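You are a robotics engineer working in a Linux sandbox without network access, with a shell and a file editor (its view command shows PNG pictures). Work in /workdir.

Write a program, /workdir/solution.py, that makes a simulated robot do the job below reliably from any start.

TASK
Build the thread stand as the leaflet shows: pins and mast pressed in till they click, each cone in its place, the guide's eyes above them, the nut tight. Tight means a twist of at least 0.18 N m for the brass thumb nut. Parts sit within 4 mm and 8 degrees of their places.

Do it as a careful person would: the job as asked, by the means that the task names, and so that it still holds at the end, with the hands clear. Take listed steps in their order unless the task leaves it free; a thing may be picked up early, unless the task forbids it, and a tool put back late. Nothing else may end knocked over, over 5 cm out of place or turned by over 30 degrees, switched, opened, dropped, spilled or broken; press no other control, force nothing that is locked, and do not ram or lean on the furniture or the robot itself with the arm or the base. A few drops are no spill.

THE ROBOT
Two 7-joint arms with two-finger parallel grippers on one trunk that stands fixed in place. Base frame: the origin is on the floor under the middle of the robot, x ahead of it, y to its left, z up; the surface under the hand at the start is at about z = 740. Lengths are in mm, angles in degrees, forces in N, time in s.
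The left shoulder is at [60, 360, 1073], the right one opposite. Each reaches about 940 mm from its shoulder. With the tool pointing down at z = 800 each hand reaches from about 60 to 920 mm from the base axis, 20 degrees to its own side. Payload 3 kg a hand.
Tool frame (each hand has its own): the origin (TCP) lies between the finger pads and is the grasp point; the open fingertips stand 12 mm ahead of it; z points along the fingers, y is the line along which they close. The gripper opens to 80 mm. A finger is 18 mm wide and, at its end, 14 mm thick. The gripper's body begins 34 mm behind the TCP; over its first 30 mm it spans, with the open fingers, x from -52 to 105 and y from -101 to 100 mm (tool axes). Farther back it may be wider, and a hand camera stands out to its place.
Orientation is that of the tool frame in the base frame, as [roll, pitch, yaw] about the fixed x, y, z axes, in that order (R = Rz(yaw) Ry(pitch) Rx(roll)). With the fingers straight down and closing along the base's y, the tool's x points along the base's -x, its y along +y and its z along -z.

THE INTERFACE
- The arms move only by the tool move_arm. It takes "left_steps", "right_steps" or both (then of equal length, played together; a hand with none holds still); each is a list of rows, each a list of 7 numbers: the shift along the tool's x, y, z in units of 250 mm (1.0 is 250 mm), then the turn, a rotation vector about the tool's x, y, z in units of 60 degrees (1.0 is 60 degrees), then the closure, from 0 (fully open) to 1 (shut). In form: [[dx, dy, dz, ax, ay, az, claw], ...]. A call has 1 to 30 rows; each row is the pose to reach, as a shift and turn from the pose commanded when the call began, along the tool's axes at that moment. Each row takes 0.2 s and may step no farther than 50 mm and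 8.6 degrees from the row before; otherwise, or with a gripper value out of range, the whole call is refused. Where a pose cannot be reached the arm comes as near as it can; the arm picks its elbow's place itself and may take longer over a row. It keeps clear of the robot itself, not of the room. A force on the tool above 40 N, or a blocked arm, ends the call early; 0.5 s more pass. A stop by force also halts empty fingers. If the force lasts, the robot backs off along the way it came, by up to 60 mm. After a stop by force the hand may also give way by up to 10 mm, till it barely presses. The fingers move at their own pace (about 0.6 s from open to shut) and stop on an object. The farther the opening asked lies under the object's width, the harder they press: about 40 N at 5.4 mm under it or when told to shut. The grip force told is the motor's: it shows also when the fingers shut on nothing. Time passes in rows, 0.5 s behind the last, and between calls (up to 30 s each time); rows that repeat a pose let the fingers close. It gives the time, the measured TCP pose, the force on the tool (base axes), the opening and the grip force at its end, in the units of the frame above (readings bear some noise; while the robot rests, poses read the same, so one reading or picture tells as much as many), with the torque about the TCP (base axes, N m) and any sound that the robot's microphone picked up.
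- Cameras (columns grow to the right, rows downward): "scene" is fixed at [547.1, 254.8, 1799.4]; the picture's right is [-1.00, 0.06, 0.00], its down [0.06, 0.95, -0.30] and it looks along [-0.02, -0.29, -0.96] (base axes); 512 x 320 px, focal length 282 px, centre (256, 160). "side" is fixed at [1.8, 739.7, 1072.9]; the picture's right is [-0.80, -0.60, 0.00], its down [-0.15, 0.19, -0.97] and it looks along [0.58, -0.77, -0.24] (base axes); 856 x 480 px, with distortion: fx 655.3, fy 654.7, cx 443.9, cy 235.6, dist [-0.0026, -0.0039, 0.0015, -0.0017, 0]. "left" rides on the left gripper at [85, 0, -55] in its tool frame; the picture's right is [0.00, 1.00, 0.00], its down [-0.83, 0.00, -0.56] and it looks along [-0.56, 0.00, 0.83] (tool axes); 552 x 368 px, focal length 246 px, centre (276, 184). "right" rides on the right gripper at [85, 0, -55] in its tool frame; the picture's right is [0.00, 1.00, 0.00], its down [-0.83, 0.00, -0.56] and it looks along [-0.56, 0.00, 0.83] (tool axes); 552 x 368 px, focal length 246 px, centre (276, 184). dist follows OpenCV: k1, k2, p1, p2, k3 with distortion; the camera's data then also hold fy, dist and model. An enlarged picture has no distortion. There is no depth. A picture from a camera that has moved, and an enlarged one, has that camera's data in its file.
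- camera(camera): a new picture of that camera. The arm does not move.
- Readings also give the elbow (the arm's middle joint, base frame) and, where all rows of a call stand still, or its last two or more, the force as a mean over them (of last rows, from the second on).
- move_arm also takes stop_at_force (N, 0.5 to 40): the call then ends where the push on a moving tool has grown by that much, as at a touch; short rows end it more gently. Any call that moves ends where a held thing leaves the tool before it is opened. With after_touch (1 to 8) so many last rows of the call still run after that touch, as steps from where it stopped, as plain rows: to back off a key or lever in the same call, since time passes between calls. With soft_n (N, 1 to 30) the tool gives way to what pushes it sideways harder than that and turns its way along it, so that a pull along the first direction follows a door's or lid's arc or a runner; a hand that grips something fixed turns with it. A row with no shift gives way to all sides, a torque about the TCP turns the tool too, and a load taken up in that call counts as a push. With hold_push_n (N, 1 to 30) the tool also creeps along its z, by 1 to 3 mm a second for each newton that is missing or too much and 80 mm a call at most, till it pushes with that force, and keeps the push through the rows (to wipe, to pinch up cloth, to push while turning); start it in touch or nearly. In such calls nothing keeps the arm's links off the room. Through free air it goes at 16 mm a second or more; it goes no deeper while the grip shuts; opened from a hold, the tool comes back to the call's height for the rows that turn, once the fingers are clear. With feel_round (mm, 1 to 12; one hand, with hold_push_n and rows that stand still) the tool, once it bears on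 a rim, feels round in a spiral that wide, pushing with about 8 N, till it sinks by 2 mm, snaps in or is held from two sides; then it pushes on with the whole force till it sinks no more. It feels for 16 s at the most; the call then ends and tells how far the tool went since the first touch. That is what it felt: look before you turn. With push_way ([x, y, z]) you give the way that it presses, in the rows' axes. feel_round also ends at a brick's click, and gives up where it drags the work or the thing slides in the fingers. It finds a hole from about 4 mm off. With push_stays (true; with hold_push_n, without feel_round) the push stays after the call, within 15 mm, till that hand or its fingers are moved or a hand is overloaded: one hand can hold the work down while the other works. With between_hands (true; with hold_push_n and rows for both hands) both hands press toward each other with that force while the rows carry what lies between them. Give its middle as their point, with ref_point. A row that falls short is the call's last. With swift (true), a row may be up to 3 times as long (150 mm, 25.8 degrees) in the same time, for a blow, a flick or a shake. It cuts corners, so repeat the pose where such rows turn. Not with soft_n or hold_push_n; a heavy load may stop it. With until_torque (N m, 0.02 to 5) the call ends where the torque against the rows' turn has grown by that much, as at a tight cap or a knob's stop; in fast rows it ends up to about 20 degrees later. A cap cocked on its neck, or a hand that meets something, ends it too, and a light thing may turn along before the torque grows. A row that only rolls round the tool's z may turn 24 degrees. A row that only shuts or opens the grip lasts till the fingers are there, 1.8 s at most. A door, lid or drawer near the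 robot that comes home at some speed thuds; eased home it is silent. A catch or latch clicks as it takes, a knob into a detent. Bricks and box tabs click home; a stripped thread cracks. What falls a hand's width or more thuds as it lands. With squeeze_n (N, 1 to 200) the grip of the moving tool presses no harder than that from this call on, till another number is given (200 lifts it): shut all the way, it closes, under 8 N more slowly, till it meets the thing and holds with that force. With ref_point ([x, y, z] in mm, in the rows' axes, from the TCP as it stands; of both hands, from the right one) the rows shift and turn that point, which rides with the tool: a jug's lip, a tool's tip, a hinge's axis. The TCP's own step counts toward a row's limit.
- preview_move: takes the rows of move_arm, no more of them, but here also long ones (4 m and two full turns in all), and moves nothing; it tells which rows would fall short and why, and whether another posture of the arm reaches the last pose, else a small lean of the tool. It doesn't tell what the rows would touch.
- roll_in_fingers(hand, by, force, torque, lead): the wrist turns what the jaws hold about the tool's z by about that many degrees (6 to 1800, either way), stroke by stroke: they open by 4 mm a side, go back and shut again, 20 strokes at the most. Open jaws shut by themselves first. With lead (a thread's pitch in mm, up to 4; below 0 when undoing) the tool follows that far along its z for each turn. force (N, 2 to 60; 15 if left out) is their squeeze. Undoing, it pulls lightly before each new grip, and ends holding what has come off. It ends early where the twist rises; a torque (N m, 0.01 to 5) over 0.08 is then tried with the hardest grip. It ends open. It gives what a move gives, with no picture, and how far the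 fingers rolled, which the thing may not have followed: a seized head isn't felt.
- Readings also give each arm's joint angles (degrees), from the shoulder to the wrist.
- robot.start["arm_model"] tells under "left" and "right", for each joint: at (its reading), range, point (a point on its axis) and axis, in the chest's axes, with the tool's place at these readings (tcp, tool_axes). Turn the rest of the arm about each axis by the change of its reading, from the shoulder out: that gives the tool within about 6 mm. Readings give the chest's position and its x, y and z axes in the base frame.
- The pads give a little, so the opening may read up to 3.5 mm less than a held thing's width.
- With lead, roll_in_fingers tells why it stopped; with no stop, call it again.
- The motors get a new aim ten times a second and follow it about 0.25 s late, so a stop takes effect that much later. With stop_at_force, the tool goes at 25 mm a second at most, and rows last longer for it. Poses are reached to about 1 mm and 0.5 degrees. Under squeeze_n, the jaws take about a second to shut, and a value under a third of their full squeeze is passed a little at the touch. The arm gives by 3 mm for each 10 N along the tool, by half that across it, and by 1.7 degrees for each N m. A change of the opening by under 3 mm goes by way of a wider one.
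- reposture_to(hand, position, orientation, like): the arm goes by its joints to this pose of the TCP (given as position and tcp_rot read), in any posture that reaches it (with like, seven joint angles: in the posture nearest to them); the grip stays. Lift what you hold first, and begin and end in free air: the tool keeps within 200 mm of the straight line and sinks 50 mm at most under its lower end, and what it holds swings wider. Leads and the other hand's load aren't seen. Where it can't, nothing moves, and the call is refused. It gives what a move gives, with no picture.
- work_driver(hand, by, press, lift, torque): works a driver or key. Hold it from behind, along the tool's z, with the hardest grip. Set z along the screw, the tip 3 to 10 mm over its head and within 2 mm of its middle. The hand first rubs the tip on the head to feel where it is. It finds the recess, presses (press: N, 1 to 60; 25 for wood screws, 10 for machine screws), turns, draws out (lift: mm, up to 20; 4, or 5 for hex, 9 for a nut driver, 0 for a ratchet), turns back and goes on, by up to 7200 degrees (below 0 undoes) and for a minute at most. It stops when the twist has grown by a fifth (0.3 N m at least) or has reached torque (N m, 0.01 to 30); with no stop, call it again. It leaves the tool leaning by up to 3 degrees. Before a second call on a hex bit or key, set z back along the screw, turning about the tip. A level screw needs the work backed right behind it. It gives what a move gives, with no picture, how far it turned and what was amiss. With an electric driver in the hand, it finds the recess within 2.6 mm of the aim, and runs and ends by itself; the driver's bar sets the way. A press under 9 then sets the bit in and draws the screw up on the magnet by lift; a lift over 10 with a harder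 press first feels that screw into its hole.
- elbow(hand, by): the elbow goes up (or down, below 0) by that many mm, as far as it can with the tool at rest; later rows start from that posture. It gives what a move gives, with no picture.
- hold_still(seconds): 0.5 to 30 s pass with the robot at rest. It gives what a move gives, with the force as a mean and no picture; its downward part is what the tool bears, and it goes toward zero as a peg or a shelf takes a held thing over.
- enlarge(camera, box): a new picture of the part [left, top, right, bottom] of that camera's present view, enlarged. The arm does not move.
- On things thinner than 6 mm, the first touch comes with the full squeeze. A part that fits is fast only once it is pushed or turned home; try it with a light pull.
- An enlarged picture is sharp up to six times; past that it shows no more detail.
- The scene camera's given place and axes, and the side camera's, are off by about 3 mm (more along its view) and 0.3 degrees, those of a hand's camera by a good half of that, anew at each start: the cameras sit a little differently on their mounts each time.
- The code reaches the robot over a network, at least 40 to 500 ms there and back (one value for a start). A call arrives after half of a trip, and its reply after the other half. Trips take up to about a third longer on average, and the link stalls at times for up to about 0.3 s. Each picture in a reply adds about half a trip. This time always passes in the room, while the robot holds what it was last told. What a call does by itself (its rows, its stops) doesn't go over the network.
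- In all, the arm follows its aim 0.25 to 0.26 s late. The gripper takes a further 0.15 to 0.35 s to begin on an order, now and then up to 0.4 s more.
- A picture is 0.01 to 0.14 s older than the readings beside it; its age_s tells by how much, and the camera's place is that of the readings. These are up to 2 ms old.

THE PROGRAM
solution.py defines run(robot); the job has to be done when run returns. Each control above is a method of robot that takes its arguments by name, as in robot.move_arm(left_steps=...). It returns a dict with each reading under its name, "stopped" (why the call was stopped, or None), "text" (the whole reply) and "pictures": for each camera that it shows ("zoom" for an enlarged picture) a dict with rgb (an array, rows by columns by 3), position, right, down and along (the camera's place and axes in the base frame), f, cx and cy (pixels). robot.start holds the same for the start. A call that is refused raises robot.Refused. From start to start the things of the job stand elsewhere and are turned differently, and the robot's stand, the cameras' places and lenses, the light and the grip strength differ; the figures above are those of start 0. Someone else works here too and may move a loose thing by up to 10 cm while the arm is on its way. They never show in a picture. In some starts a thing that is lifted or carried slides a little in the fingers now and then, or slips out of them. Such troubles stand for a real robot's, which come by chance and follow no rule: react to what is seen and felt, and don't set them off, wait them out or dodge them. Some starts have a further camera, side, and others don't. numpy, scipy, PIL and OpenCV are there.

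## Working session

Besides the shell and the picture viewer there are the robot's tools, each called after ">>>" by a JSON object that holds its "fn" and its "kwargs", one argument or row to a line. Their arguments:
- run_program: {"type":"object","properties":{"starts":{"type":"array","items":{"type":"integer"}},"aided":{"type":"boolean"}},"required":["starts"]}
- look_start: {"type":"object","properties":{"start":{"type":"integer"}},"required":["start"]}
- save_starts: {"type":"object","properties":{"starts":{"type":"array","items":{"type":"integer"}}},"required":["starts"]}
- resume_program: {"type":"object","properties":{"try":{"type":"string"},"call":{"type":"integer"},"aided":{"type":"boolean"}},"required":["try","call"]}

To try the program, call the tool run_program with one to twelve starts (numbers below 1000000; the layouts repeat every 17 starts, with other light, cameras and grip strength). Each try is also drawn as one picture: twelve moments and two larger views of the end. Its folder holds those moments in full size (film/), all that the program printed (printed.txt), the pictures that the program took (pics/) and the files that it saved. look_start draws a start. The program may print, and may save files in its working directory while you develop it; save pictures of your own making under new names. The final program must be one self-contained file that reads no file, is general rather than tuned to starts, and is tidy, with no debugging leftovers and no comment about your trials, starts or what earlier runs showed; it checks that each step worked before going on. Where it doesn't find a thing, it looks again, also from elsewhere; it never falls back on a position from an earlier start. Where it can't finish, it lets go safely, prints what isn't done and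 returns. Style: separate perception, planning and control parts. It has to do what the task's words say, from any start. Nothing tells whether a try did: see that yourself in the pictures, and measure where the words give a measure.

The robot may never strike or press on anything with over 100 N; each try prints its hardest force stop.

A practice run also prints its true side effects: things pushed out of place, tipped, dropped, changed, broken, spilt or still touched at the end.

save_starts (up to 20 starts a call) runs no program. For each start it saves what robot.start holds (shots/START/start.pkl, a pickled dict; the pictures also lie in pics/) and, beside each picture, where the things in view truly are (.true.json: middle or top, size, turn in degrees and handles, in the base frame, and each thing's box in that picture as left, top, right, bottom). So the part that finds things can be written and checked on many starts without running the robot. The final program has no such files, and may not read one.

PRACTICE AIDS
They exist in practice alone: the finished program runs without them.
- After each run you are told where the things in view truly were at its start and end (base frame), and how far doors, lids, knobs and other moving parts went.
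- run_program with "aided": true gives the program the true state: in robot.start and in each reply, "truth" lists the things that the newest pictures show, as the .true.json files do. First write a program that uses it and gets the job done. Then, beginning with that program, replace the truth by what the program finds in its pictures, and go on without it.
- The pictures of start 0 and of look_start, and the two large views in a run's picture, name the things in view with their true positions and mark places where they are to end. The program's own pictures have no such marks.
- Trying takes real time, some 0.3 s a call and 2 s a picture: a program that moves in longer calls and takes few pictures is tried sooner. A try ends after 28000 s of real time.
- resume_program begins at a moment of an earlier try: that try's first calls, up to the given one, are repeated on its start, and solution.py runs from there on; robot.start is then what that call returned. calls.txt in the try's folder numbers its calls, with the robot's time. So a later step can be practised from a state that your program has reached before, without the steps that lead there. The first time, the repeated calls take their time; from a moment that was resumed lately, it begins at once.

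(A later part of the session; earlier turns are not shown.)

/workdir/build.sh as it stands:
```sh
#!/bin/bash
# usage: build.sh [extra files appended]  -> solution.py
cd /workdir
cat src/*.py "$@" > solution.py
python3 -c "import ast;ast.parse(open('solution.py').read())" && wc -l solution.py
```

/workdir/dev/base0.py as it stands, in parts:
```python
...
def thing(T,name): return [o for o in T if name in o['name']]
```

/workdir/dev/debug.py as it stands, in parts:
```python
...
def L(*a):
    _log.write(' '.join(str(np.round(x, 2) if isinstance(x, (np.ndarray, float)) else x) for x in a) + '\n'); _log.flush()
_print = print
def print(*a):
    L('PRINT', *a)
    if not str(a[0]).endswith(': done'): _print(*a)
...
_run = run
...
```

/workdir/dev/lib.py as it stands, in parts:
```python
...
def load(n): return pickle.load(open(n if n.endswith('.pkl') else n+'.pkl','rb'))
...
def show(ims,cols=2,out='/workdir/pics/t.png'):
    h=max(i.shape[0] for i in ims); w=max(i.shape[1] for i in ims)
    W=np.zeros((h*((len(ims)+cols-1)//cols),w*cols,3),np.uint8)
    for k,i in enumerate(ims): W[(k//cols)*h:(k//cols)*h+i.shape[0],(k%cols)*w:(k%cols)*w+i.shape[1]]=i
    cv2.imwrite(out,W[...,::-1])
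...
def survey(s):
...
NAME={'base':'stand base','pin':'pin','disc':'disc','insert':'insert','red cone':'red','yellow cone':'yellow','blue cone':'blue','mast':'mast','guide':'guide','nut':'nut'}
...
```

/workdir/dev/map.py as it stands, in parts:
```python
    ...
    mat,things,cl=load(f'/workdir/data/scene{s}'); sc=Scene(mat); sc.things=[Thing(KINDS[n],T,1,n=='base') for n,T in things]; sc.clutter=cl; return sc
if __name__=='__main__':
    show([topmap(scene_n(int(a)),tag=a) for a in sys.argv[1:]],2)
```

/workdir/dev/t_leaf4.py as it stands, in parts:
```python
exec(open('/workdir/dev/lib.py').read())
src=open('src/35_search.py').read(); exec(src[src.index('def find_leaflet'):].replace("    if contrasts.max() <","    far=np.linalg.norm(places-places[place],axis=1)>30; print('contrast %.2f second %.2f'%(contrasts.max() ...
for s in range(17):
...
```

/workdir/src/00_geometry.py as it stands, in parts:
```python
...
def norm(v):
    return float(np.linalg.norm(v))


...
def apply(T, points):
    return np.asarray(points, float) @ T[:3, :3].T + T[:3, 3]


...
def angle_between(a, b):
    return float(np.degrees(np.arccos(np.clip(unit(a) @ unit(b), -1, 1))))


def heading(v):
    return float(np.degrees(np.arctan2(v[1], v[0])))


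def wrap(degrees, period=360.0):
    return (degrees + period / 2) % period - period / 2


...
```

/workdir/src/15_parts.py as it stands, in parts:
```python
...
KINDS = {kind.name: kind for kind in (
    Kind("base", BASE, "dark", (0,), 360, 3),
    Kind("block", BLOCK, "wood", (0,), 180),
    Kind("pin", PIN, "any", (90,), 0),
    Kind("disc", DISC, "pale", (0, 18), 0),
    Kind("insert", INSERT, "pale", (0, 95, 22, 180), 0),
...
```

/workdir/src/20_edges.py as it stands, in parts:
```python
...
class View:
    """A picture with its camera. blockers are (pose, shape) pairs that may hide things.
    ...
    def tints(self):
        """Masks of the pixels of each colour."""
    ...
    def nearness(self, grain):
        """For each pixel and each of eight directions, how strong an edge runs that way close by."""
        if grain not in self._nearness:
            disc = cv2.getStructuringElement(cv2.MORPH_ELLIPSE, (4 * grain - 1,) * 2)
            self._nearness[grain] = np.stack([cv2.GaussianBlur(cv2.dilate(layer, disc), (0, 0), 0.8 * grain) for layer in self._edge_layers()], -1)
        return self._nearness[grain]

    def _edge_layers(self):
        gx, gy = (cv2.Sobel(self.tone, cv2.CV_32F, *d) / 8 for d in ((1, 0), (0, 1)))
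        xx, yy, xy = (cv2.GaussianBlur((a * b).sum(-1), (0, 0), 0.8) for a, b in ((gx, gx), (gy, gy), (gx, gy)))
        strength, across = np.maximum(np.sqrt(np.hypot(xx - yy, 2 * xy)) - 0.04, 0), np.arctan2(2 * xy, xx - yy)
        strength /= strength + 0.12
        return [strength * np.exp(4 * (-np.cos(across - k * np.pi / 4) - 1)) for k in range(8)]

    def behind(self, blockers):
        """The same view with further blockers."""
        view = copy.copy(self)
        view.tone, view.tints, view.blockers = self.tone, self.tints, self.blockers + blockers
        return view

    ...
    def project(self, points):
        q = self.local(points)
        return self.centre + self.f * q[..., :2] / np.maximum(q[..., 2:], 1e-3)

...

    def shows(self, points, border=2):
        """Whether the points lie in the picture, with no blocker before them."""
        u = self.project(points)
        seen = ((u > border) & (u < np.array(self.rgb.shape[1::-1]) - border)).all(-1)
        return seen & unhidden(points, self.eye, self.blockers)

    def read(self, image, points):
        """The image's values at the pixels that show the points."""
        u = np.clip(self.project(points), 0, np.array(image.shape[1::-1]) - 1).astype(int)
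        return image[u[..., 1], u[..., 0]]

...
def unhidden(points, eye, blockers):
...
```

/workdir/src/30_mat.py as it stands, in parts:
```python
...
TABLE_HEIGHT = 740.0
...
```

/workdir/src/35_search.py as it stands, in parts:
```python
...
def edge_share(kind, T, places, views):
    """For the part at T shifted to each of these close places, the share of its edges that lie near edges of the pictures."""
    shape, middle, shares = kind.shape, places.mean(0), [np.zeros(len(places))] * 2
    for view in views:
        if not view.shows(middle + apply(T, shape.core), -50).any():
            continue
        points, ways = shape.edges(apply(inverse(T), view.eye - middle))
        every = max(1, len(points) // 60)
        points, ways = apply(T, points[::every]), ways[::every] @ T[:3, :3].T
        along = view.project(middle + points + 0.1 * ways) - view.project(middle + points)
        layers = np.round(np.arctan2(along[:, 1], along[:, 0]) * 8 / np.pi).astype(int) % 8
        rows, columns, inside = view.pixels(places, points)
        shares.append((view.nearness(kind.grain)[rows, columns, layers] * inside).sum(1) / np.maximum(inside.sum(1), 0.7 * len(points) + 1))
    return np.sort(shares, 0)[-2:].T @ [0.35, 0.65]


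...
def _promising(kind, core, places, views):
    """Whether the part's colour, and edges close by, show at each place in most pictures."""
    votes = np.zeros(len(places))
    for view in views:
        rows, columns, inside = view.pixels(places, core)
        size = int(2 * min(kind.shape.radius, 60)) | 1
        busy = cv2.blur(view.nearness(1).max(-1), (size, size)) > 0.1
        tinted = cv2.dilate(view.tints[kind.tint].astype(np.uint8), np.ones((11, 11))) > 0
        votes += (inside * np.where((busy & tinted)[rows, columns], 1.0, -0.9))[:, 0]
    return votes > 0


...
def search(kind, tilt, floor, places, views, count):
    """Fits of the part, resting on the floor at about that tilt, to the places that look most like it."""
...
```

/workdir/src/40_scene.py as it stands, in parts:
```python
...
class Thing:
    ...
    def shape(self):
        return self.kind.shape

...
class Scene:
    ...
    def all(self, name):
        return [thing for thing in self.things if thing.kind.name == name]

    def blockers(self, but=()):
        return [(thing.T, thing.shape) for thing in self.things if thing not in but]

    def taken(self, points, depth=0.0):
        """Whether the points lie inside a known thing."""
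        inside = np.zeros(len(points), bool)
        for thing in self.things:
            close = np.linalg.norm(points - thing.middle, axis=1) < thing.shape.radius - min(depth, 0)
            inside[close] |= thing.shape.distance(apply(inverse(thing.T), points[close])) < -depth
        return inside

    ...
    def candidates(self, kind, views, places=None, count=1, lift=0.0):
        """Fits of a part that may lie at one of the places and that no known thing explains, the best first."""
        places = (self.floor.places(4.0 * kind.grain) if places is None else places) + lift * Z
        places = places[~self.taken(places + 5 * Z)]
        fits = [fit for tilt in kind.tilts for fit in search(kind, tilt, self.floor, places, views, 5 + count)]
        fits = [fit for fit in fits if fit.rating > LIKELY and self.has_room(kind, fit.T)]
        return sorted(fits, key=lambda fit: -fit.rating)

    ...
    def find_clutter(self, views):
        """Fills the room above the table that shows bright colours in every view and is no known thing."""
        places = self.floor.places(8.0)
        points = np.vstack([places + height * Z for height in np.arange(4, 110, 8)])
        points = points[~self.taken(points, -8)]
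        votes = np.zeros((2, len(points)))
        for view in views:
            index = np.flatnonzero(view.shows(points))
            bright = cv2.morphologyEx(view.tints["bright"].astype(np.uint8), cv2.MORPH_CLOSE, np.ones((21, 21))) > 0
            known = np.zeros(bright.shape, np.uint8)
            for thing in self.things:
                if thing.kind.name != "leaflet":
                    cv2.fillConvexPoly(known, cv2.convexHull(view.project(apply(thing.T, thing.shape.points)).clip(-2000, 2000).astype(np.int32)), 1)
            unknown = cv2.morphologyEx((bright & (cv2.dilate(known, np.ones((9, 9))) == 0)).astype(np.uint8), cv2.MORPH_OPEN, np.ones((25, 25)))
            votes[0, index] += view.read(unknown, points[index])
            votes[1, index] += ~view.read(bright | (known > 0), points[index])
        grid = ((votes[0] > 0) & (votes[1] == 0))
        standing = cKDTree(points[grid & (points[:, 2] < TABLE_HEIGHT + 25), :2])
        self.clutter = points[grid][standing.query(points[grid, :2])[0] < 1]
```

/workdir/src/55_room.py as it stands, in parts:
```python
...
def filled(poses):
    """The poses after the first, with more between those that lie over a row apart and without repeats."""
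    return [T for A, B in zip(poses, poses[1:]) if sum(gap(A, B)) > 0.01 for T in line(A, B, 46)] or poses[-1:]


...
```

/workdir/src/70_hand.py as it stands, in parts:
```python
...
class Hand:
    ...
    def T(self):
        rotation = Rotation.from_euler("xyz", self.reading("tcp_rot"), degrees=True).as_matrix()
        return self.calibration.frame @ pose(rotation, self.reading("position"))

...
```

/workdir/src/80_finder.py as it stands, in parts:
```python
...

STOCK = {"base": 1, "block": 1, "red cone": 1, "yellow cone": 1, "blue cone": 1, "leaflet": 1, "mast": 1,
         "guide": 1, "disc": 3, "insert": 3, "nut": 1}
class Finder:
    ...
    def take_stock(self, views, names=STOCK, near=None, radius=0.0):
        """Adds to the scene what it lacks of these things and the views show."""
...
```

View /workdir/pics/t.png

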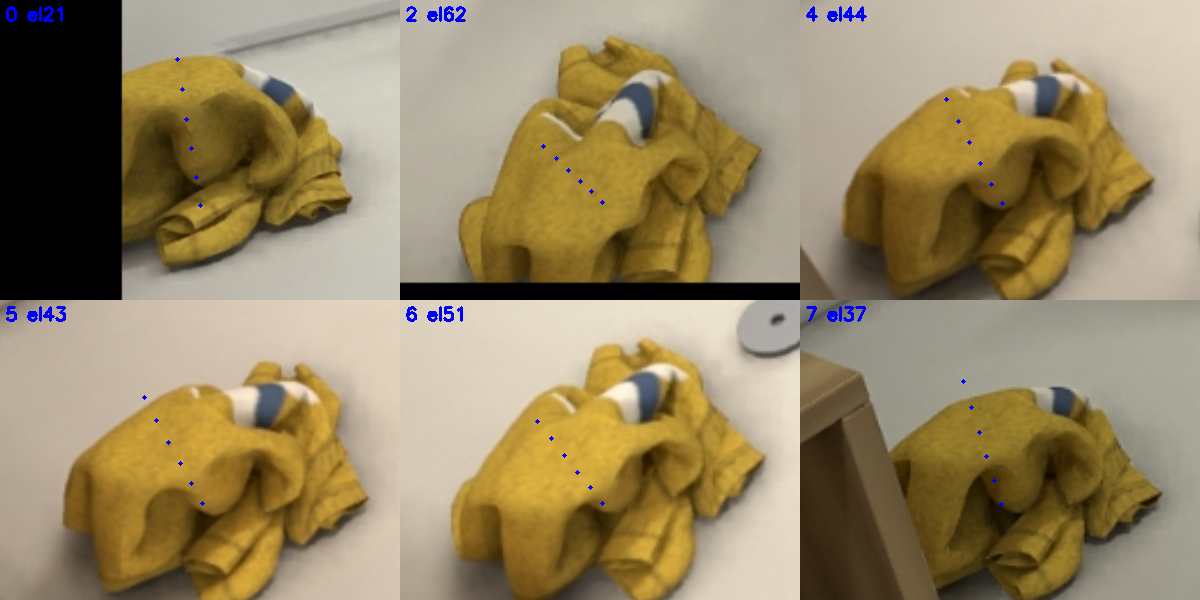

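```bash
cd /workdir; export OMP_NUM_THREADS=1 OPENBLAS_NUM_THREADS=1; cat dev/t_scene.py; python3 - <<'EOF'
p='src/40_scene.py'; s=open(p).read()
s=s.replace('''        places = places[~self.taken(places + 5 * Z)]
''','''        places, views = places[~self.taken(places + 5 * Z)], [view.behind(self.blockers()) for view in views]
        places = places[np.any([view.shows(places + 25 * Z, -30) for view in views], 0)]
''')
a=s.index("        grid = ((votes[0] > 0)")
s=s[:a]+'''        filled = (votes[0] > 0) & (votes[1] == 0)
        bare = ~filled.reshape(-1, len(places))[:2].any(0) & ~self.taken(places + 4 * Z, -8)
        from_rim = cKDTree(places[bare, :2]).query(points[:, :2])[0]
        self.clutter = points[filled & (from_rim > 1) & (points[:, 2] < TABLE_HEIGHT + 35 + 1.5 * from_rim)]
'''
s=s.replace('''        places = self.floor.places(8.0)
        points = np.vstack([places + height * Z for height in np.arange(4, 110, 8)])
        points = points[~self.taken(points, -8)]
''','''        places = self.floor.places(8.0)
        points = np.vstack([places + height * Z for height in np.arange(4, 110, 8)])
''')
s=s.replace("filled = (votes[0] > 0) & (votes[1] == 0)\n","full = (votes[0] > 0) & (votes[1] == 0) & ~self.taken(points, -8)\n").replace("bare = ~filled.reshape(-1, len(places))[:2].any(0) & ~self.taken(places + 4 * Z, -8)","bare = ~full.reshape(-1, len(places))[:3].any(0)").replace("points[filled & (from_rim","points[full & (from_rim")
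s=s.replace('"""Fills the room above the table that shows bright colours in every view and is no known thing."""','"""Fills, as heaps, the room above the table that shows bright colours in every view and is no known thing."""')
open(p,'w').write(s)
p='src/80_finder.py'; s=open(p).read()
s=s.replace('''STOCK = {"base": 1, "block": 1, "red cone": 1, "yellow cone": 1, "blue cone": 1, "leaflet": 1, "mast": 1,''','''STOCK = {"leaflet": 1, "base": 1, "block": 1, "red cone": 1, "yellow cone": 1, "blue cone": 1, "mast": 1,''')
open(p,'w').write(s)
EOF
```

```text
exec(open('/workdir/dev/lib.py').read())
cv2.setNumThreads(1)
for s in map(int,sys.argv[1:]):
    V,floor,truth,d=survey(s); sc=Scene(floor.mat); t0=time.time(); out=[]
    for name,n in (('base',1),('block',1),('red cone',1),('yellow cone',1),('blue cone',1),('leaflet',1),('mast',1),('guide',1),('disc',3),('insert',3),('nut',1)):
        kind=KINDS[name]; pl=None
        if name=='leaflet': pl=floor.places(8.); pl=pl[apply(inverse(floor.mat),pl)[:,0]>190]
        C=sc.candidates(kind,V,places=pl,count=n); found=[]; nxt=0
        for f in C:
            if sc.taken(apply(f.T,kind.shape.core),-1).mean()<.1:
                if len(found)<n: found.append(Thing(kind,f.T,f.rating)); sc.things.append(found[-1])
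                else: nxt=max(nxt,f.rating)
        tr=[o for o in truth if NAME.get(name,'#') in o['name']]; o_=[]
        for f in found:
            c=f.middle; o=min(tr,key=lambda o:norm(c-o['centre'])) if tr else None
            if o is None: o_.append(f'{f.rating:.2f}'+(f' h{heading(f.T[:3,0]):.0f}' if name=='leaflet' else ''))
            else:
                e=norm(c-o['centre']); te=abs(angle_between(f.T[:3,2],Z)-o['tilt'])
                if kind.symmetry==360: te=abs(wrap(heading(f.T[:3,0])-o['yaw']))
                if name=='mast' and f.T[1,2]>0: te=180
                o_.append(f'{f.rating:.2f}'+(f' E{e:.0f}' if e>2 else '')+(f' T{te:.0f}' if te>3 else ''))
        out.append(name[:4]+' '+','.join(o_)+(' MISSING' if len(found)<n else '')+(f'({nxt:.2f})' if nxt else ''))
        if name=='block': sc.things+=[Thing(KINDS['pin'],found[0].T@shift(*h)) for h in BLOCK_HOLES]
    sc.find_clutter([V[i] for i in (0,1,2,3,6,7,8,9)])
    pickle.dump((sc.floor.mat,[(t.kind.name,t.T) for t in sc.things],sc.clutter),open(f'/workdir/data/scene{s}.pkl','wb'))
    print(s,f'{time.time()-t0:.0f}s',' | '.join(out),len(sc.clutter),flush=True)
```

```bash
cd /workdir; cat dev/stop.py; cat > /tmp/cfg.py <<'EOF'
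STOP_AT='left pin'
EOF
./build.sh dev/debug.py /tmp/cfg.py dev/stop.py
```

```text
_adv2 = Job.advance
def _stop(self, step):
    if step.kind == STOP_AT: raise SystemError('stop')
    return _adv2(self, step)
Job.advance = _stop
2405 solution.py
```

```bash
cd /workdir; echo "STOP_AT='pin'" > /tmp/cfg.py; sed -i "s/    if step.kind == STOP_AT: raise SystemError('stop')/    if step.kind == STOP_AT:\n        self.groups = [[s for s in g if s.thing] for g in self.groups]\n        try: _adv2(self, None)\n        except AttributeError: pass\n        raise Trouble('stop')/" dev/stop.py
cat > dev/stop.py <<'EOF'
class _Stop(Exception): pass
_adv0 = _adv
def _adv(self, step):
    if step.kind == STOP_AT: raise _Stop()
    return _adv0(self, step)
def run(robot):
    try: _run(robot)
    except _Stop: pass
    except Exception: L(traceback.format_exc()); _print(traceback.format_exc()[-600:])
    L('END cpu', round(time.process_time() - _S['cpu']))
EOF
./build.sh dev/debug.py /tmp/cfg.py dev/stop.py
```

```text
2410 solution.py
```

>>> {"fn": "run_program", "kwargs": {
  "starts": [18,19,22,25,26,27,31,33],
  "aided": true
}}

```text
start 18: the simulator could not run this start; take another

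start 19: the simulator could not run this start; take another

start 22: the simulator could not run this start; take another

start 25: the simulator could not run this start; take another

start 26: the simulator could not run this start; take another

start 27: the simulator could not run this start; take another

start 31: the simulator could not run this start; take another

start 33: the simulator could not run this start; take another
```

```bash
cd /workdir; ls -t runs | head -12; ls -la runs/$(ls -t runs | head -1); wc -l solution.py; tail -12 solution.py; df -h /workdir | tail -1; free -m | head -2; ps aux --sort=-%cpu | head -4 | cut -c1-150
```

```text
020_start33
020_start27
020_start22
020_start18
020_start31
020_start26
020_start25
020_start19
019_start6
018_start0
017_start0
017_start3
total 132
drwxr-xr-x  4 agent agent   4096 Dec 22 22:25 .
drwxr-xr-x 47 agent agent   4096 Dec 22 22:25 ..
drwxr-xr-x  2 agent agent   4096 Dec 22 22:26 .link
-rw-r--r--  1 agent agent   2074 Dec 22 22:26 log.txt
drwxr-xr-x  2 agent agent   4096 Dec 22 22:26 pics
-rw-r--r--  1 agent agent      0 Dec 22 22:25 printed.txt
-rw-r--r--  1 agent agent 114475 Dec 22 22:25 solution.py
2410 solution.py
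    L('END cpu', round(time.process_time() - _S['cpu']))
STOP_AT='pin'
class _Stop(Exception): pass
_adv0 = _adv
def _adv(self, step):
    if step.kind == STOP_AT: raise _Stop()
    return _adv0(self, step)
def run(robot):
    try: _run(robot)
    except _Stop: pass
    except Exception: L(traceback.format_exc()); _print(traceback.format_exc()[-600:])
    L('END cpu', round(time.process_time() - _S['cpu']))
/dev/vda        252G  2.8G   79G   4% /
               total        used        free      shared  buff/cache   available
Mem:            3984         274        3807          13          54        3710
USER       PID %CPU %MEM    VSZ   RSS TTY      STAT START   TIME COMMAND
root        51  0.6  0.0      0     0 ?        S    17:22   2:12 [kswapd0]
root         1  0.3  0.3  66320 13848 ?        S<Ll 17:22   1:05 /process_api --firecracker-init --addr 0.0.0.0:2024 --max-ws-buffer-size 32768 --bloc
```

```bash
cd /workdir; for d in runs/020_*; do echo "$d $(wc -l < $d/log.txt) lines, pics $(ls $d/pics | wc -l), $(stat -c %y $d/log.txt | cut -c12-19), last: $(tail -1 $d/log.txt | cut -c1-130)"; done; cat runs/020_start33/log.txt | cut -c1-170 | tail -8
```

```text
runs/020_start18 25 lines, pics 44, 22:26:36, last:   c42 t77 r move 15  [537.0, -51.5, 993.6] F [0.4, 0.5, 0.3] op 80.1 ey -308  
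runs/020_start19 26 lines, pics 44, 22:25:59, last:   c43 t68 r move 15  [481.6, -107.8, 994.0] F [-0.8, 0.4, 0.0] op 79.9 ey -333  
runs/020_start22 25 lines, pics 44, 22:26:34, last:   c42 t67 r move 15  [536.3, -104.0, 994.7] F [0.5, -0.8, 1.0] op 80.1 ey -321  
runs/020_start25 24 lines, pics 44, 22:25:58, last:   c41 t64 r move 15  [478.5, -43.1, 994.1] F [1.1, 0.9, 0.0] op 79.9 ey -310  
runs/020_start26 25 lines, pics 44, 22:26:01, last:   c42 t68 r move 15  [581.3, -105.2, 994.8] F [-0.3, -0.1, 0.2] op 80.2 ey -315  
runs/020_start27 28 lines, pics 44, 22:26:37, last:   c45 t67 r move 15  [630.7, -3.8, 994.3] F [1.0, 0.1, 0.3] op 80.0 ey -280  
runs/020_start31 28 lines, pics 44, 22:26:03, last:   c45 t70 r move 15  [581.1, -5.7, 993.2] F [-0.4, 0.0, 0.5] op 80.2 ey -285  
runs/020_start33 26 lines, pics 44, 22:26:43, last:   c43 t82 r move 15  [528.2, -5.3, 994.0] F [0.5, -0.2, -0.6] op 80.1 ey -291  
  c30 t56 r move 6  [684.7, -144.3, 1064.2] F [0.1, 0.0, 0.2] op 80.1 ey -321  
  c32 t59 r move 6  [686.6, -338.7, 1061.8] F [-0.7, -0.4, 0.5] op 80.1 ey -371  
  c34 t62 r move 6  [508.3, -338.8, 1039.8] F [0.2, 0.1, 0.2] op 80.1 ey -363  
  c36 t65 r move 6  [504.3, -147.4, 1036.4] F [0.3, -1.3, -0.2] op 80.1 ey -329  
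  c38 t70 r move 15  [611.7, -77.1, 1023.2] F [0.0, -0.5, 0.4] op 80.1 ey -298  
  c40 t76 r move 23  [479.7, -37.6, 967.4] F [-0.5, 0.6, 0.0] op 80.1 ey -292  
  c41 t78 r repo 0  [479.8, -37.4, 967.8] F [-0.5, -0.3, -0.1] op 80.1 ey -274  
  c43 t82 r move 15  [528.2, -5.3, 994.0] F [0.5, -0.2, -0.6] op 80.1 ey -291  
```

```bash
cd /workdir; export OMP_NUM_THREADS=1 OPENBLAS_NUM_THREADS=1; ls runs/020_start33/pics | head -8; ls runs/020_start33/.link; dmesg 2>/dev/null | tail -5; cat > dev/t_scene.py <<'EOF'
exec(open('/workdir/dev/lib.py').read())
import resource
from types import SimpleNamespace as NS
cv2.setNumThreads(1)
def report(sc,truth):
    out=[]
    for name in STOCK:
        kind=KINDS[name]; tr=[o for o in truth if NAME.get(name,'#') in o['name']]; o_=[]
        for f in sc.all(name):
            c=f.middle; o=min(tr,key=lambda o:norm(c-o['centre'])) if tr else None
            if o is None: o_.append(f'{f.rating:.2f}'+(f' h{heading(f.T[:3,0]):.0f}' if name=='leaflet' else ''))
            else:
                e=norm(c-o['centre']); te=abs(angle_between(f.T[:3,2],Z)-o['tilt'])
                if kind.symmetry==360: te=abs(wrap(heading(f.T[:3,0])-o['yaw']))
                if name=='mast' and f.T[1,2]>0: te=180
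                o_.append(f'{f.rating:.2f}'+(f' E{e:.0f}' if e>2 else '')+(f' T{te:.0f}' if te>3 else ''))
        out.append(name[:4]+' '+','.join(o_)+(' MISSING' if len(sc.all(name))<STOCK[name] else ''))
    return ' | '.join(out)
if __name__=='__main__':
  for s in map(int,sys.argv[1:]):
    V,floor,truth,d=survey(s); sc=Scene(floor.mat); t0=time.time(); del d
    Finder(NS(scene=sc)).take_stock(V); t1=time.time(); m=resource.getrusage(0).ru_maxrss//1024
    sc.find_clutter(V)
    print(s,len(V),f'{t1-t0:.0f}+{time.time()-t1:.0f}s {m}/{resource.getrusage(0).ru_maxrss//1024}MB',report(sc,truth),len(sc.clutter),flush=True)
EOF
timeout 500 python3 dev/t_scene.py 9
```

```text
000_left.json
000_left.png
000_right.json
000_right.png
000_scene.json
000_scene.png
000_side.json
000_side.png
answer0
answer1
answer10
answer11
answer12
answer13
answer14
answer15
answer16
answer17
answer18
answer19
answer2
answer20
answer21
answer22
answer23
answer24
answer25
answer26
answer27
answer28
answer29
answer3
answer30
answer31
answer32
answer33
answer34
answer35
answer36
answer37
answer38
answer39
answer4
answer40
answer41
answer42
answer43
answer44
answer5
answer6
answer7
answer8
answer9
call1
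call10
call11
call12
call13
call14
call15
call16
call17
call18
call19
call2
call20
call21
call22
call23
call24
call25
call26
call27
call28
call29
call3
call30
call31
call32
call33
call34
call35
call36
call37
call38
call39
call4
call40
call41
call42
call43
call44
call5
call6
call7
call8
call9
pid
up
9 12 107+1s 395/395MB leaf  MISSING | base 0.68 | bloc 0.79 | red  0.33 E11 | yell 0.66 | blue 0.63 | mast 0.65 | guid 0.73 | disc 0.86,0.76,0.58 | inse 0.57 E2 T3,0.48,0.37 E389 T103 | nut 0.74 3063
```

```bash
cd /workdir; export OMP_NUM_THREADS=1 OPENBLAS_NUM_THREADS=1; python3 - <<'EOF'
p='src/20_edges.py'; s=open(p).read()
s=s.replace('''        """For each pixel and each of eight directions, how strong an edge runs that way close by."""''','''        """For each pixel and each of eight directions, how strong an edge runs that way close by, from 0 to 255."""''')
s=s.replace('''        return [strength * np.exp(4 * (-np.cos(across - k * np.pi / 4) - 1)) for k in range(8)]''','''        return [(255 * strength * np.exp(4 * (-np.cos(across - k * np.pi / 4) - 1))).astype(np.uint8) for k in range(8)]''')
open(p,'w').write(s)
p='src/35_search.py'; s=open(p).read()
s=s.replace("busy = cv2.blur(view.nearness(1).max(-1), (size, size)) > 0.1","busy = cv2.blur(view.nearness(1).max(-1), (size, size)) > 25")
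open(p,'w').write(s)
EOF
cat > /tmp/a.py <<'EOF'
__name__='x'; exec(open('/workdir/dev/t_scene.py').read())
import cProfile,pstats
V,floor,truth,d=survey(9); sc=Scene(floor.mat); del d
cProfile.run('Finder(NS(scene=sc)).take_stock(V)','/tmp/prof'); pstats.Stats('/tmp/prof').sort_stats('cumtime').print_stats(22)
print(resource.getrusage(0).ru_maxrss//1024,report(sc,truth))
show([v.rgb[::-1,::-1] for v in V if v.shows(np.array([[850,0,780.]]),-60).any()],3)
EOF
python3 /tmp/a.py | cut -c1-150 | grep -v "^$"
```

```text
Tue Dec 22 23:07:42 2026    /tmp/prof
         45541460 function calls (45531616 primitive calls) in 120.035 seconds
   Ordered by: cumulative time
   List reduced from 312 to 22 due to restriction <22>
   ncalls  tottime  percall  cumtime  percall filename:lineno(function)
        1    0.000    0.000  120.037  120.037 {built-in method builtins.exec}
        1    0.000    0.000  120.037  120.037 <string>:1(<module>)
        1    0.001    0.001  120.036  120.036 /workdir/src/80_finder.py:39(take_stock)
       10    0.000    0.000  116.821   11.682 /workdir/src/40_scene.py:74(find)
       10    0.055    0.005  116.789   11.679 /workdir/src/40_scene.py:65(candidates)
       30    0.038    0.001  112.934    3.764 /workdir/src/35_search.py:122(search)
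       30    0.905    0.030   97.118    3.237 /workdir/src/35_search.py:70(guesses)
     8503    5.306    0.001   79.557    0.009 /workdir/src/35_search.py:54(edge_share)
   111785    1.232    0.000   59.335    0.001 /workdir/src/20_edges.py:94(shows)
   111785   14.448    0.000   55.798    0.000 /workdir/src/20_edges.py:117(unhidden)
    84064    1.432    0.000   27.143    0.000 /workdir/src/10_shape.py:36(hides)
   261626   11.641    0.000   20.880    0.000 /workdir/src/00_geometry.py:160(blocks)
    34100    0.622    0.000   19.293    0.001 /workdir/src/10_shape.py:39(edges)
  4964150   18.486    0.000   18.486    0.000 {method 'reduce' of 'numpy.ufunc' objects}
      298    0.005    0.000   15.649    0.053 /workdir/src/35_search.py:114(best_fit)
      315    0.160    0.001   15.139    0.048 /workdir/src/20_edges.py:210(fit_edges)
     6313    1.291    0.000   12.847    0.002 /workdir/src/20_edges.py:142(__init__)
      730    4.733    0.006   12.309    0.017 /workdir/src/35_search.py:44(tint_share)
    37279    5.231    0.000   10.410    0.000 /workdir/src/20_edges.py:105(pixels)
  2000688    1.158    0.000    9.769    0.000 {method 'sum' of 'numpy.ndarray' objects}
228 leaf  MISSING | base 0.68 | bloc 0.79 | red  0.33 E11 | yell 0.66 | blue 0.63 | mast 0.65 | guid 0.73 | disc 0.86,0.76,0.58 | inse 0.57 E2 T3,0.48
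```

View /workdir/pics/t.png

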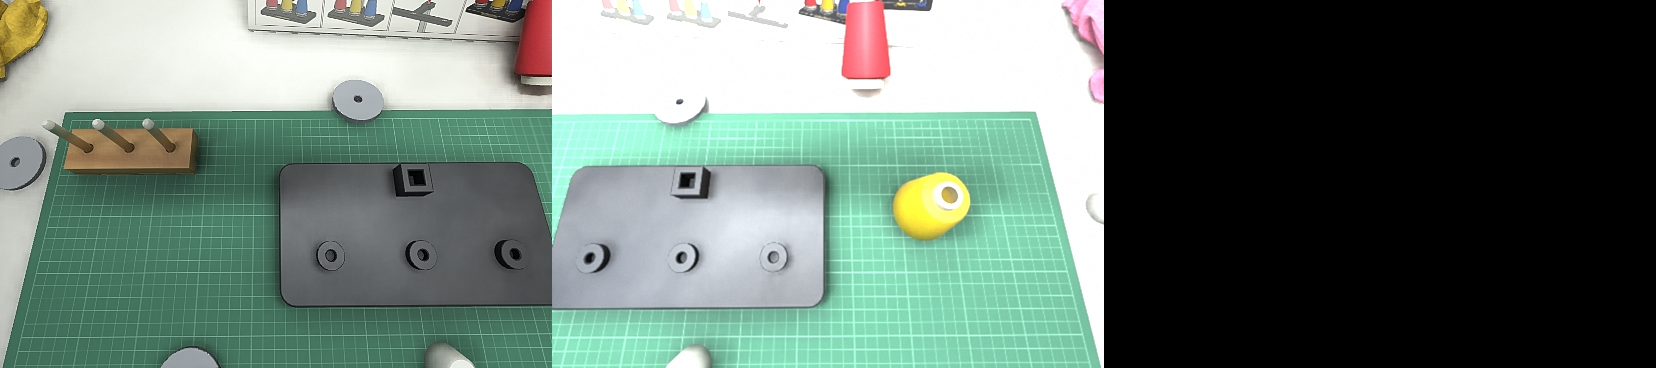

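```bash
cd /workdir; export OMP_NUM_THREADS=1 OPENBLAS_NUM_THREADS=1; python3 - <<'EOF'
p='src/40_scene.py'; s=open(p).read()
s=s.replace('''        places, views = places[~self.taken(places + 5 * Z)], [view.behind(self.blockers()) for view in views]
        places = places[np.any([view.shows(places + 25 * Z, -30) for view in views], 0)]
        fits = [fit for tilt in kind.tilts for fit in search(kind, tilt, self.floor, places, views, 5 + count)]
''','''        places, views = places[~self.taken(places + 5 * Z)], [view.behind(self.blockers()) for view in views]
        places = places[np.any([view.shows(places + 25 * Z, -30) for view in views], 0)]
        fits = [fit for tilt in kind.tilts for fit in search(kind, tilt, self.floor, places, views, 5 + count)]
''')
open(p,'w').write(s)
p='src/35_search.py'; s=open(p).read()
s=s.replace("        if not view.shows(middle + apply(T, shape.core), -50).any():\n","        if not view.frames(middle + apply(T, shape.core), -50).any():\n")
open(p,'w').write(s)
p='src/20_edges.py'; s=open(p).read()
s=s.replace('''    def shows(self, points, border=2):
        """Whether the points lie in the picture, with no blocker before them."""
        u = self.project(points)
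        seen = ((u > border) & (u < np.array(self.rgb.shape[1::-1]) - border)).all(-1)
        return seen & unhidden(points, self.eye, self.blockers)
''','''    def frames(self, points, border=2):
        u = self.project(points)
        return ((u > border) & (u < np.array(self.rgb.shape[1::-1]) - border)).all(-1)

    def shows(self, points, border=2):
        """Whether the points lie in the picture, with no blocker before them."""
        return self.frames(points, border) & unhidden(points, self.eye, self.blockers)
''')
open(p,'w').write(s)
EOF
python3 dev/t_scene.py 2; cat > /tmp/a.py <<'EOF'
exec(open('/workdir/dev/lib.py').read())
o=[]
for s in sorted(int(x) for x in os.listdir('/workdir/shots') if x.isdigit()):
    st=load(f'/workdir/shots/{s}/start'); r=[]
    for h in ('left','right'):
        v=View(st['pictures'][h]); r.append(f"{np.median(v.rgb[v.tints['green'],1]):.0f}/{(v.rgb.min(-1)>248).mean()*100:.0f}%")
    o.append(f'{s}:'+' '.join(r))
print('  '.join(o))
EOF
python3 /tmp/a.py
```

```text
2 12 70+1s 230/230MB leaf 1.00 h-87 | base 0.64 E2 | bloc 0.79 | red  0.70 | yell 0.60 E3 | blue 0.54 | mast 0.59 | guid 0.72 | disc 0.79,0.76,0.65 | inse 0.71,0.63,0.59 | nut 0.74 T7 4914
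0:114/0% 94/0%  1:106/0% 103/0%  2:76/0% 87/0%  3:95/0% 82/0%  4:83/0% 85/0%  5:125/1% 96/0%  6:115/0% 104/0%  7:95/0% 105/0%  8:92/0% 109/0%  9:115/0% 242/51%  10:92/0% 88/0%  11:82/0% 93/0%  12:96/0% 85/0%  13:95/0% 91/0%  14:111/0% 96/0%  15:87/0% 95/0%  16:111/0% 98/0%  17:101/0% 90/0%  18:101/0% 93/0%  19:87/0% 135/1%  20:86/0% 83/0%  21:81/0% 86/0%  22:97/0% 109/0%  23:105/0% 118/0%  24:70/0% 102/0%  25:111/0% 90/0%  26:128/2% 109/0%  27:116/1% 93/0%  28:85/0% 86/0%  29:82/0% 81/0%  30:65/0% 87/0%  31:103/0% 90/0%  32:111/0% 99/0%  33:74/0% 85/0%  34:81/0% 92/0%  43:110/0% 99/0%  60:88/0% 95/0%
```

```bash
cd /workdir; ./build.sh dev/debug.py /tmp/cfg.py dev/stop.py
```

```text
2412 solution.py
```

>>> {"fn": "run_program", "kwargs": {
  "starts": [35,36,39,44],
  "aided": true
}}

```text
start 35: the program ran to its end; ended at 65 s after 42 calls; force stops 0; side effects: none; picture: runs/021_start35/film.png
truly, at the start (base frame, mm): thread stand base middle [606.0, 78.0, 771.0], turned 95.0 degrees; grey cone disc middle [658.0, 436.0, 749.0], turned -3.0 degrees; white cone insert middle [559.0, -113.0, 768.0], turned -80.0 degrees; red thread cone middle [617.0, -399.0, 763.0], turned -159.0 degrees; grey cone disc middle [533.0, 268.0, 753.0], turned 29.0 degrees; white cone insert middle [455.0, -340.0, 753.0], turned -165.0 degrees; yellow thread cone middle [578.0, -189.0, 800.0], turned 138.0 degrees; grey cone disc middle [421.0, 477.0, 744.0], turned 144.0 degrees; white cone insert middle [757.0, -205.0, 759.0], turned 32.0 degrees; blue thread cone middle [374.0, -309.0, 800.0], turned -120.0 degrees; thread guide middle [384.0, -36.0, 754.0], turned -118.0 degrees; steel spool pin middle [648.0, 360.0, 804.0], turned -90.0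 degrees; steel spool pin middle [648.0, 320.0, 804.0], turned -90.0 degrees; steel spool pin middle [648.0, 280.0, 804.0], turned -90.0 degrees; square mast middle [378.0, 244.0, 769.0], turned 127.0 degrees; brass thumb nut middle [539.0, -317.0, 752.0], turned 152.0 degrees
truly, at the end (base frame, mm): thread stand base middle [606.0, 78.0, 771.0], turned 95.0 degrees; grey cone disc middle [658.0, 436.0, 749.0], turned -3.0 degrees; white cone insert middle [559.0, -113.0, 768.0], turned -80.0 degrees; red thread cone middle [617.0, -399.0, 763.0], turned -159.0 degrees; grey cone disc middle [533.0, 268.0, 753.0], turned 29.0 degrees; white cone insert middle [455.0, -340.0, 753.0], turned -165.0 degrees; yellow thread cone middle [578.0, -189.0, 800.0], turned 138.0 degrees; grey cone disc middle [421.0, 477.0, 744.0], turned 144.0 degrees; white cone insert middle [757.0, -205.0, 759.0], turned 32.0 degrees; blue thread cone middle [374.0, -309.0, 800.0], turned -120.0 degrees; thread guide middle [384.0, -36.0, 754.0], turned -118.0 degrees; steel spool pin middle [648.0, 360.0, 804.0], turned -90.0 degrees; steel spool pin middle [648.0, 320.0, 804.0], turned -90.0 degrees; steel spool pin middle [648.0, 280.0, 804.0], turned -90.0 degrees; square mast middle [378.0, 244.0, 769.0], turned 127.0 degrees; brass thumb nut middle [539.0, -317.0, 752.0], turned 152.0 degrees

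start 36: the program ran to its end; ended at 66 s after 43 calls; force stops 0; side effects: none; picture: runs/021_start36/film.png
truly, at the start (base frame, mm): thread stand base middle [593.0, -21.0, 771.0], turned 92.0 degrees; grey cone disc middle [497.0, 392.0, 744.0], turned -83.0 degrees; white cone insert middle [466.0, -33.0, 768.0], turned -154.0 degrees; red thread cone middle [366.0, -217.0, 800.0], turned -166.0 degrees; grey cone disc middle [509.0, 292.0, 753.0], turned 89.0 degrees; white cone insert middle [282.0, -226.0, 768.0], turned -80.0 degrees; yellow thread cone middle [728.0, -206.0, 763.0], turned 96.0 degrees; grey cone disc middle [412.0, 347.0, 753.0], turned 61.0 degrees; white cone insert middle [316.0, -390.0, 753.0], turned 161.0 degrees; blue thread cone middle [474.0, -442.0, 763.0], turned 169.0 degrees; thread guide middle [363.0, -65.0, 754.0], turned -90.0 degrees; steel spool pin middle [598.0, 310.0, 804.0], turned -90.0 degrees; steel spool pin middle [598.0, 270.0, 804.0], turned -90.0 degrees; steel spool pin middle [598.0, 230.0, 804.0], turned -90.0 degrees; square mast middle [328.0, 194.0, 769.0], turned 134.0 degrees; brass thumb nut middle [449.0, 70.0, 756.0], turned -49.0 degrees
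truly, at the end (base frame, mm): thread stand base middle [593.0, -21.0, 771.0], turned 92.0 degrees; grey cone disc middle [497.0, 392.0, 744.0], turned -83.0 degrees; white cone insert middle [466.0, -33.0, 768.0], turned -154.0 degrees; red thread cone middle [366.0, -217.0, 800.0], turned -166.0 degrees; grey cone disc middle [509.0, 292.0, 753.0], turned 89.0 degrees; white cone insert middle [282.0, -226.0, 768.0], turned -80.0 degrees; yellow thread cone middle [728.0, -206.0, 763.0], turned 96.0 degrees; grey cone disc middle [412.0, 347.0, 753.0], turned 61.0 degrees; white cone insert middle [316.0, -390.0, 753.0], turned 161.0 degrees; blue thread cone middle [474.0, -442.0, 763.0], turned 169.0 degrees; thread guide middle [363.0, -65.0, 754.0], turned -90.0 degrees; steel spool pin middle [598.0, 310.0, 804.0], turned -90.0 degrees; steel spool pin middle [598.0, 270.0, 804.0], turned -90.0 degrees; steel spool pin middle [598.0, 230.0, 804.0], turned -90.0 degrees; square mast middle [328.0, 194.0, 769.0], turned 134.0 degrees; brass thumb nut middle [449.0, 70.0, 756.0], turned -49.0 degrees

start 39: the program ran to its end; ended at 68 s after 43 calls; force stops 0; side effects: none; picture: runs/021_start39/film.png
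truly, at the start (base frame, mm): thread stand base middle [573.0, 0.0, 771.0], turned -90.0 degrees; grey cone disc middle [837.0, 245.0, 744.0], turned -132.0 degrees; white cone insert middle [623.0, -354.0, 768.0], turned 173.0 degrees; red thread cone middle [686.0, -116.0, 800.0], turned 72.0 degrees; grey cone disc middle [657.0, 392.0, 744.0], turned 9.0 degrees; white cone insert middle [472.0, 92.0, 768.0], turned -56.0 degrees; yellow thread cone middle [474.0, -243.0, 800.0], turned 78.0 degrees; grey cone disc middle [714.0, 157.0, 750.0], turned -74.0 degrees; white cone insert middle [565.0, -180.0, 768.0], turned 4.0 degrees; blue thread cone middle [793.0, -312.0, 763.0], turned 103.0 degrees; thread guide middle [380.0, -108.0, 754.0], turned 35.0 degrees; steel spool pin middle [648.0, 310.0, 804.0], turned -90.0 degrees; steel spool pin middle [648.0, 270.0, 804.0], turned -90.0 degrees; steel spool pin middle [648.0, 230.0, 804.0], turned -90.0 degrees; square mast middle [378.0, 194.0, 769.0], turned 119.0 degrees; brass thumb nut middle [508.0, -433.0, 747.0], turned 83.0 degrees
truly, at the end (base frame, mm): thread stand base middle [573.0, 0.0, 771.0], turned -90.0 degrees; grey cone disc middle [837.0, 245.0, 744.0], turned -132.0 degrees; white cone insert middle [623.0, -354.0, 768.0], turned 173.0 degrees; red thread cone middle [686.0, -116.0, 800.0], turned 72.0 degrees; grey cone disc middle [657.0, 392.0, 744.0], turned 9.0 degrees; white cone insert middle [472.0, 92.0, 768.0], turned -56.0 degrees; yellow thread cone middle [474.0, -243.0, 800.0], turned 78.0 degrees; grey cone disc middle [714.0, 157.0, 750.0], turned -74.0 degrees; white cone insert middle [565.0, -180.0, 768.0], turned 4.0 degrees; blue thread cone middle [793.0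, -312.0, 763.0], turned 103.0 degrees; thread guide middle [380.0, -108.0, 754.0], turned 35.0 degrees; steel spool pin middle [648.0, 310.0, 804.0], turned -90.0 degrees; steel spool pin middle [648.0, 270.0, 804.0], turned -90.0 degrees; steel spool pin middle [648.0, 230.0, 804.0], turned -90.0 degrees; square mast middle [378.0, 194.0, 769.0], turned 119.0 degrees; brass thumb nut middle [508.0, -433.0, 747.0], turned 83.0 degrees

start 44: the program ran to its end; ended at 66 s after 45 calls; force stops 0; side effects: none; picture: runs/021_start44/film.png
truly, at the start (base frame, mm): thread stand base middle [673.0, 100.0, 771.0], turned -90.0 degrees; grey cone disc middle [822.0, 387.0, 749.0], turned -51.0 degrees; white cone insert middle [544.0, -122.0, 768.0], turned -105.0 degrees; red thread cone middle [640.0, -108.0, 800.0], turned -100.0 degrees; grey cone disc middle [793.0, 44.0, 753.0], turned -136.0 degrees; white cone insert middle [817.0, -101.0, 763.0], turned 148.0 degrees; yellow thread cone middle [506.0, -285.0, 791.0], turned -71.0 degrees; grey cone disc middle [485.0, 462.0, 752.0], turned -158.0 degrees; white cone insert middle [834.0, -193.0, 759.0], turned -84.0 degrees; blue thread cone middle [733.0, -76.0, 800.0], turned 91.0 degrees; thread guide middle [514.0, 46.0, 754.0], turned 87.0 degrees; steel spool pin middle [748.0, 410.0, 804.0], turned -90.0 degrees; steel spool pin middle [748.0, 370.0, 804.0], turned -90.0 degrees; steel spool pin middle [748.0, 330.0, 804.0], turned -90.0 degrees; square mast middle [478.0, 294.0, 769.0], turned 120.0 degrees; brass thumb nut middle [422.0, -51.0, 752.0], turned -87.0 degrees
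truly, at the end (base frame, mm): thread stand base middle [673.0, 100.0, 771.0], turned -90.0 degrees; grey cone disc middle [822.0, 387.0, 749.0], turned -51.0 degrees; white cone insert middle [544.0, -122.0, 768.0], turned -105.0 degrees; red thread cone middle [640.0, -108.0, 800.0], turned -100.0 degrees; grey cone disc middle [793.0, 44.0, 753.0], turned -136.0 degrees; white cone insert middle [817.0, -101.0, 763.0], turned 148.0 degrees; yellow thread cone middle [506.0, -285.0, 791.0], turned -71.0 degrees; grey cone disc middle [485.0, 462.0, 752.0], turned -158.0 degrees; white cone insert middle [834.0, -193.0, 759.0], turned -84.0 degrees; blue thread cone middle [733.0, -76.0, 800.0], turned 91.0 degrees; thread guide middle [514.0, 46.0, 754.0], turned 87.0 degrees; steel spool pin middle [748.0, 410.0, 804.0], turned -90.0 degrees; steel spool pin middle [748.0, 370.0, 804.0], turned -90.0 degrees; steel spool pin middle [748.0, 330.0, 804.0], turned -90.0 degrees; square mast middle [478.0, 294.0, 769.0], turned 120.0 degrees; brass thumb nut middle [422.0, -51.0, 752.0], turned -87.0 degrees
```

```bash
cd /workdir; cat > dev/found.sh <<'EOF'
#!/bin/bash
# compact survey results
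for d in "$@"; do echo "$d: $(grep -a '^FOUND' $d/log.txt | grep -av 'FOUND pin' | python3 -c "
import sys,re
o=[]
for l in sys.stdin:
    m=re.match(r'FOUND (.*?) (\d\.\d\d) \[(.*?)\] tilt (\d+) head (\S+) ?(?:ERR \[(.*?)\] tilt (\S+))?',l)
    e=sum(float(x)**2 for x in m[6].split())**.5 if m[6] else 0; t=abs(float(m[4])-float(m[7])) if m[7] else 0
    o.append(m[1][:4]+m[2][1:]+(f' E{e:.0f}' if e>2.5 and e<60 else ' ?' if e>=60 else '')+(f' T{t:.0f}' if t>3 and e<60 else ''))
print(' | '.join(o))") $(grep -a 'END\|STEP' $d/log.txt | head -1)"; done
EOF
chmod +x dev/found.sh; dev/found.sh runs/021_*; grep -a FOUND runs/021_start44/log.txt | cut -c1-120
```

```text
runs/021_start35: leaf.00 | base.63 | bloc.80 | red .61 | yell.72 | blue.71 | mast.63 | guid.74 | disc.81 | disc.68 | disc.63 | inse.68 | inse.68 | inse.55 | nut.66 STEP left pin call 42 cpu 132
runs/021_start36: leaf.00 | base.68 | bloc.76 | red .72 | yell.61 | blue.61 | mast.68 | guid.77 | disc.84 | disc.77 | disc.71 | inse.72 | inse.67 | inse.49 | nut.79 STEP left pin call 43 cpu 130
runs/021_start39: leaf.00 | base.66 | bloc.79 | red .69 | yell.70 | blue.62 | mast.68 | guid.75 | disc.78 | disc.73 | disc.68 | inse.70 | inse.70 | inse.68 | nut.74 STEP left pin call 43 cpu 129
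runs/021_start44: leaf.00 | base.64 | bloc.76 | red .70 | yell.72 | blue.67 | mast.64 | guid.66 | disc.76 | disc.66 | disc.66 | inse.75 | inse.74 | inse.58 | nut.66 STEP left pin call 45 cpu 129
FOUND leaflet 1.00 [958.25 111.78 874.53] tilt 0 head -89.8 
FOUND base 0.64 [672.52 100.53 770.42] tilt 0 head -89.9 ERR [-0.5  0.5 -0.6] tilt 0
FOUND block 0.76 [747.16 370.12 763.93] tilt 0 head 0.1 
FOUND pin 1.00 [747.03 330.03 803.84] tilt 0 head 0.1 ERR [-1.   0.  -0.2] tilt 0
FOUND pin 1.00 [746.98 370.03 803.93] tilt 0 head 0.1 ERR [-1.   0.  -0.1] tilt 0
FOUND pin 1.00 [746.94 410.03 804.02] tilt 0 head 0.1 ERR [-1.1  0.   0. ] tilt 0
FOUND red cone 0.70 [ 639.76 -107.42  800.14] tilt 0 head 0.0 ERR [-0.2  0.6  0.1] tilt 0
FOUND yellow cone 0.72 [ 505.62 -284.94  791.12] tilt 0 head 0.0 ERR [-0.4  0.1  0.1] tilt 0
FOUND blue cone 0.67 [732.66 -75.34 800.2 ] tilt 0 head 0.0 ERR [-0.3  0.7  0.2] tilt 0
FOUND mast 0.64 [477.11 294.58 769.01] tilt 90 head -135.2 ERR [-0.9  0.6  0. ] tilt 90
FOUND guide 0.66 [514.04  45.83 754.45] tilt 0 head 87.3 ERR [ 0.  -0.2  0.4] tilt 0
FOUND disc 0.76 [792.39  44.47 753.2 ] tilt 0 head -0.0 ERR [-0.6  0.5  0.2] tilt 0
FOUND disc 0.66 [821.1  386.09 748.37] tilt 9 head 137.0 ERR [-0.9 -0.9 -0.6] tilt 10
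FOUND disc 0.66 [483.86 461.77 752.11] tilt 18 head 138.0 ERR [-1.1 -0.2  0.1] tilt 18
FOUND insert 0.75 [ 833.54 -192.26  758.85] tilt 0 head 0.0 ERR [-0.5  0.7 -0.2] tilt 0
FOUND insert 0.74 [ 543.85 -121.42  768.18] tilt 0 head -0.0 ERR [-0.2  0.6  0.2] tilt 0
FOUND insert 0.58 [ 816.13 -100.44  763.05] tilt 18 head 0.0 ERR [-0.9  0.6  0.1] tilt 18
FOUND nut 0.66 [421.83 -50.96 752.46] tilt 50 head 165.6 ERR [-0.2  0.   0.5] tilt 48
```

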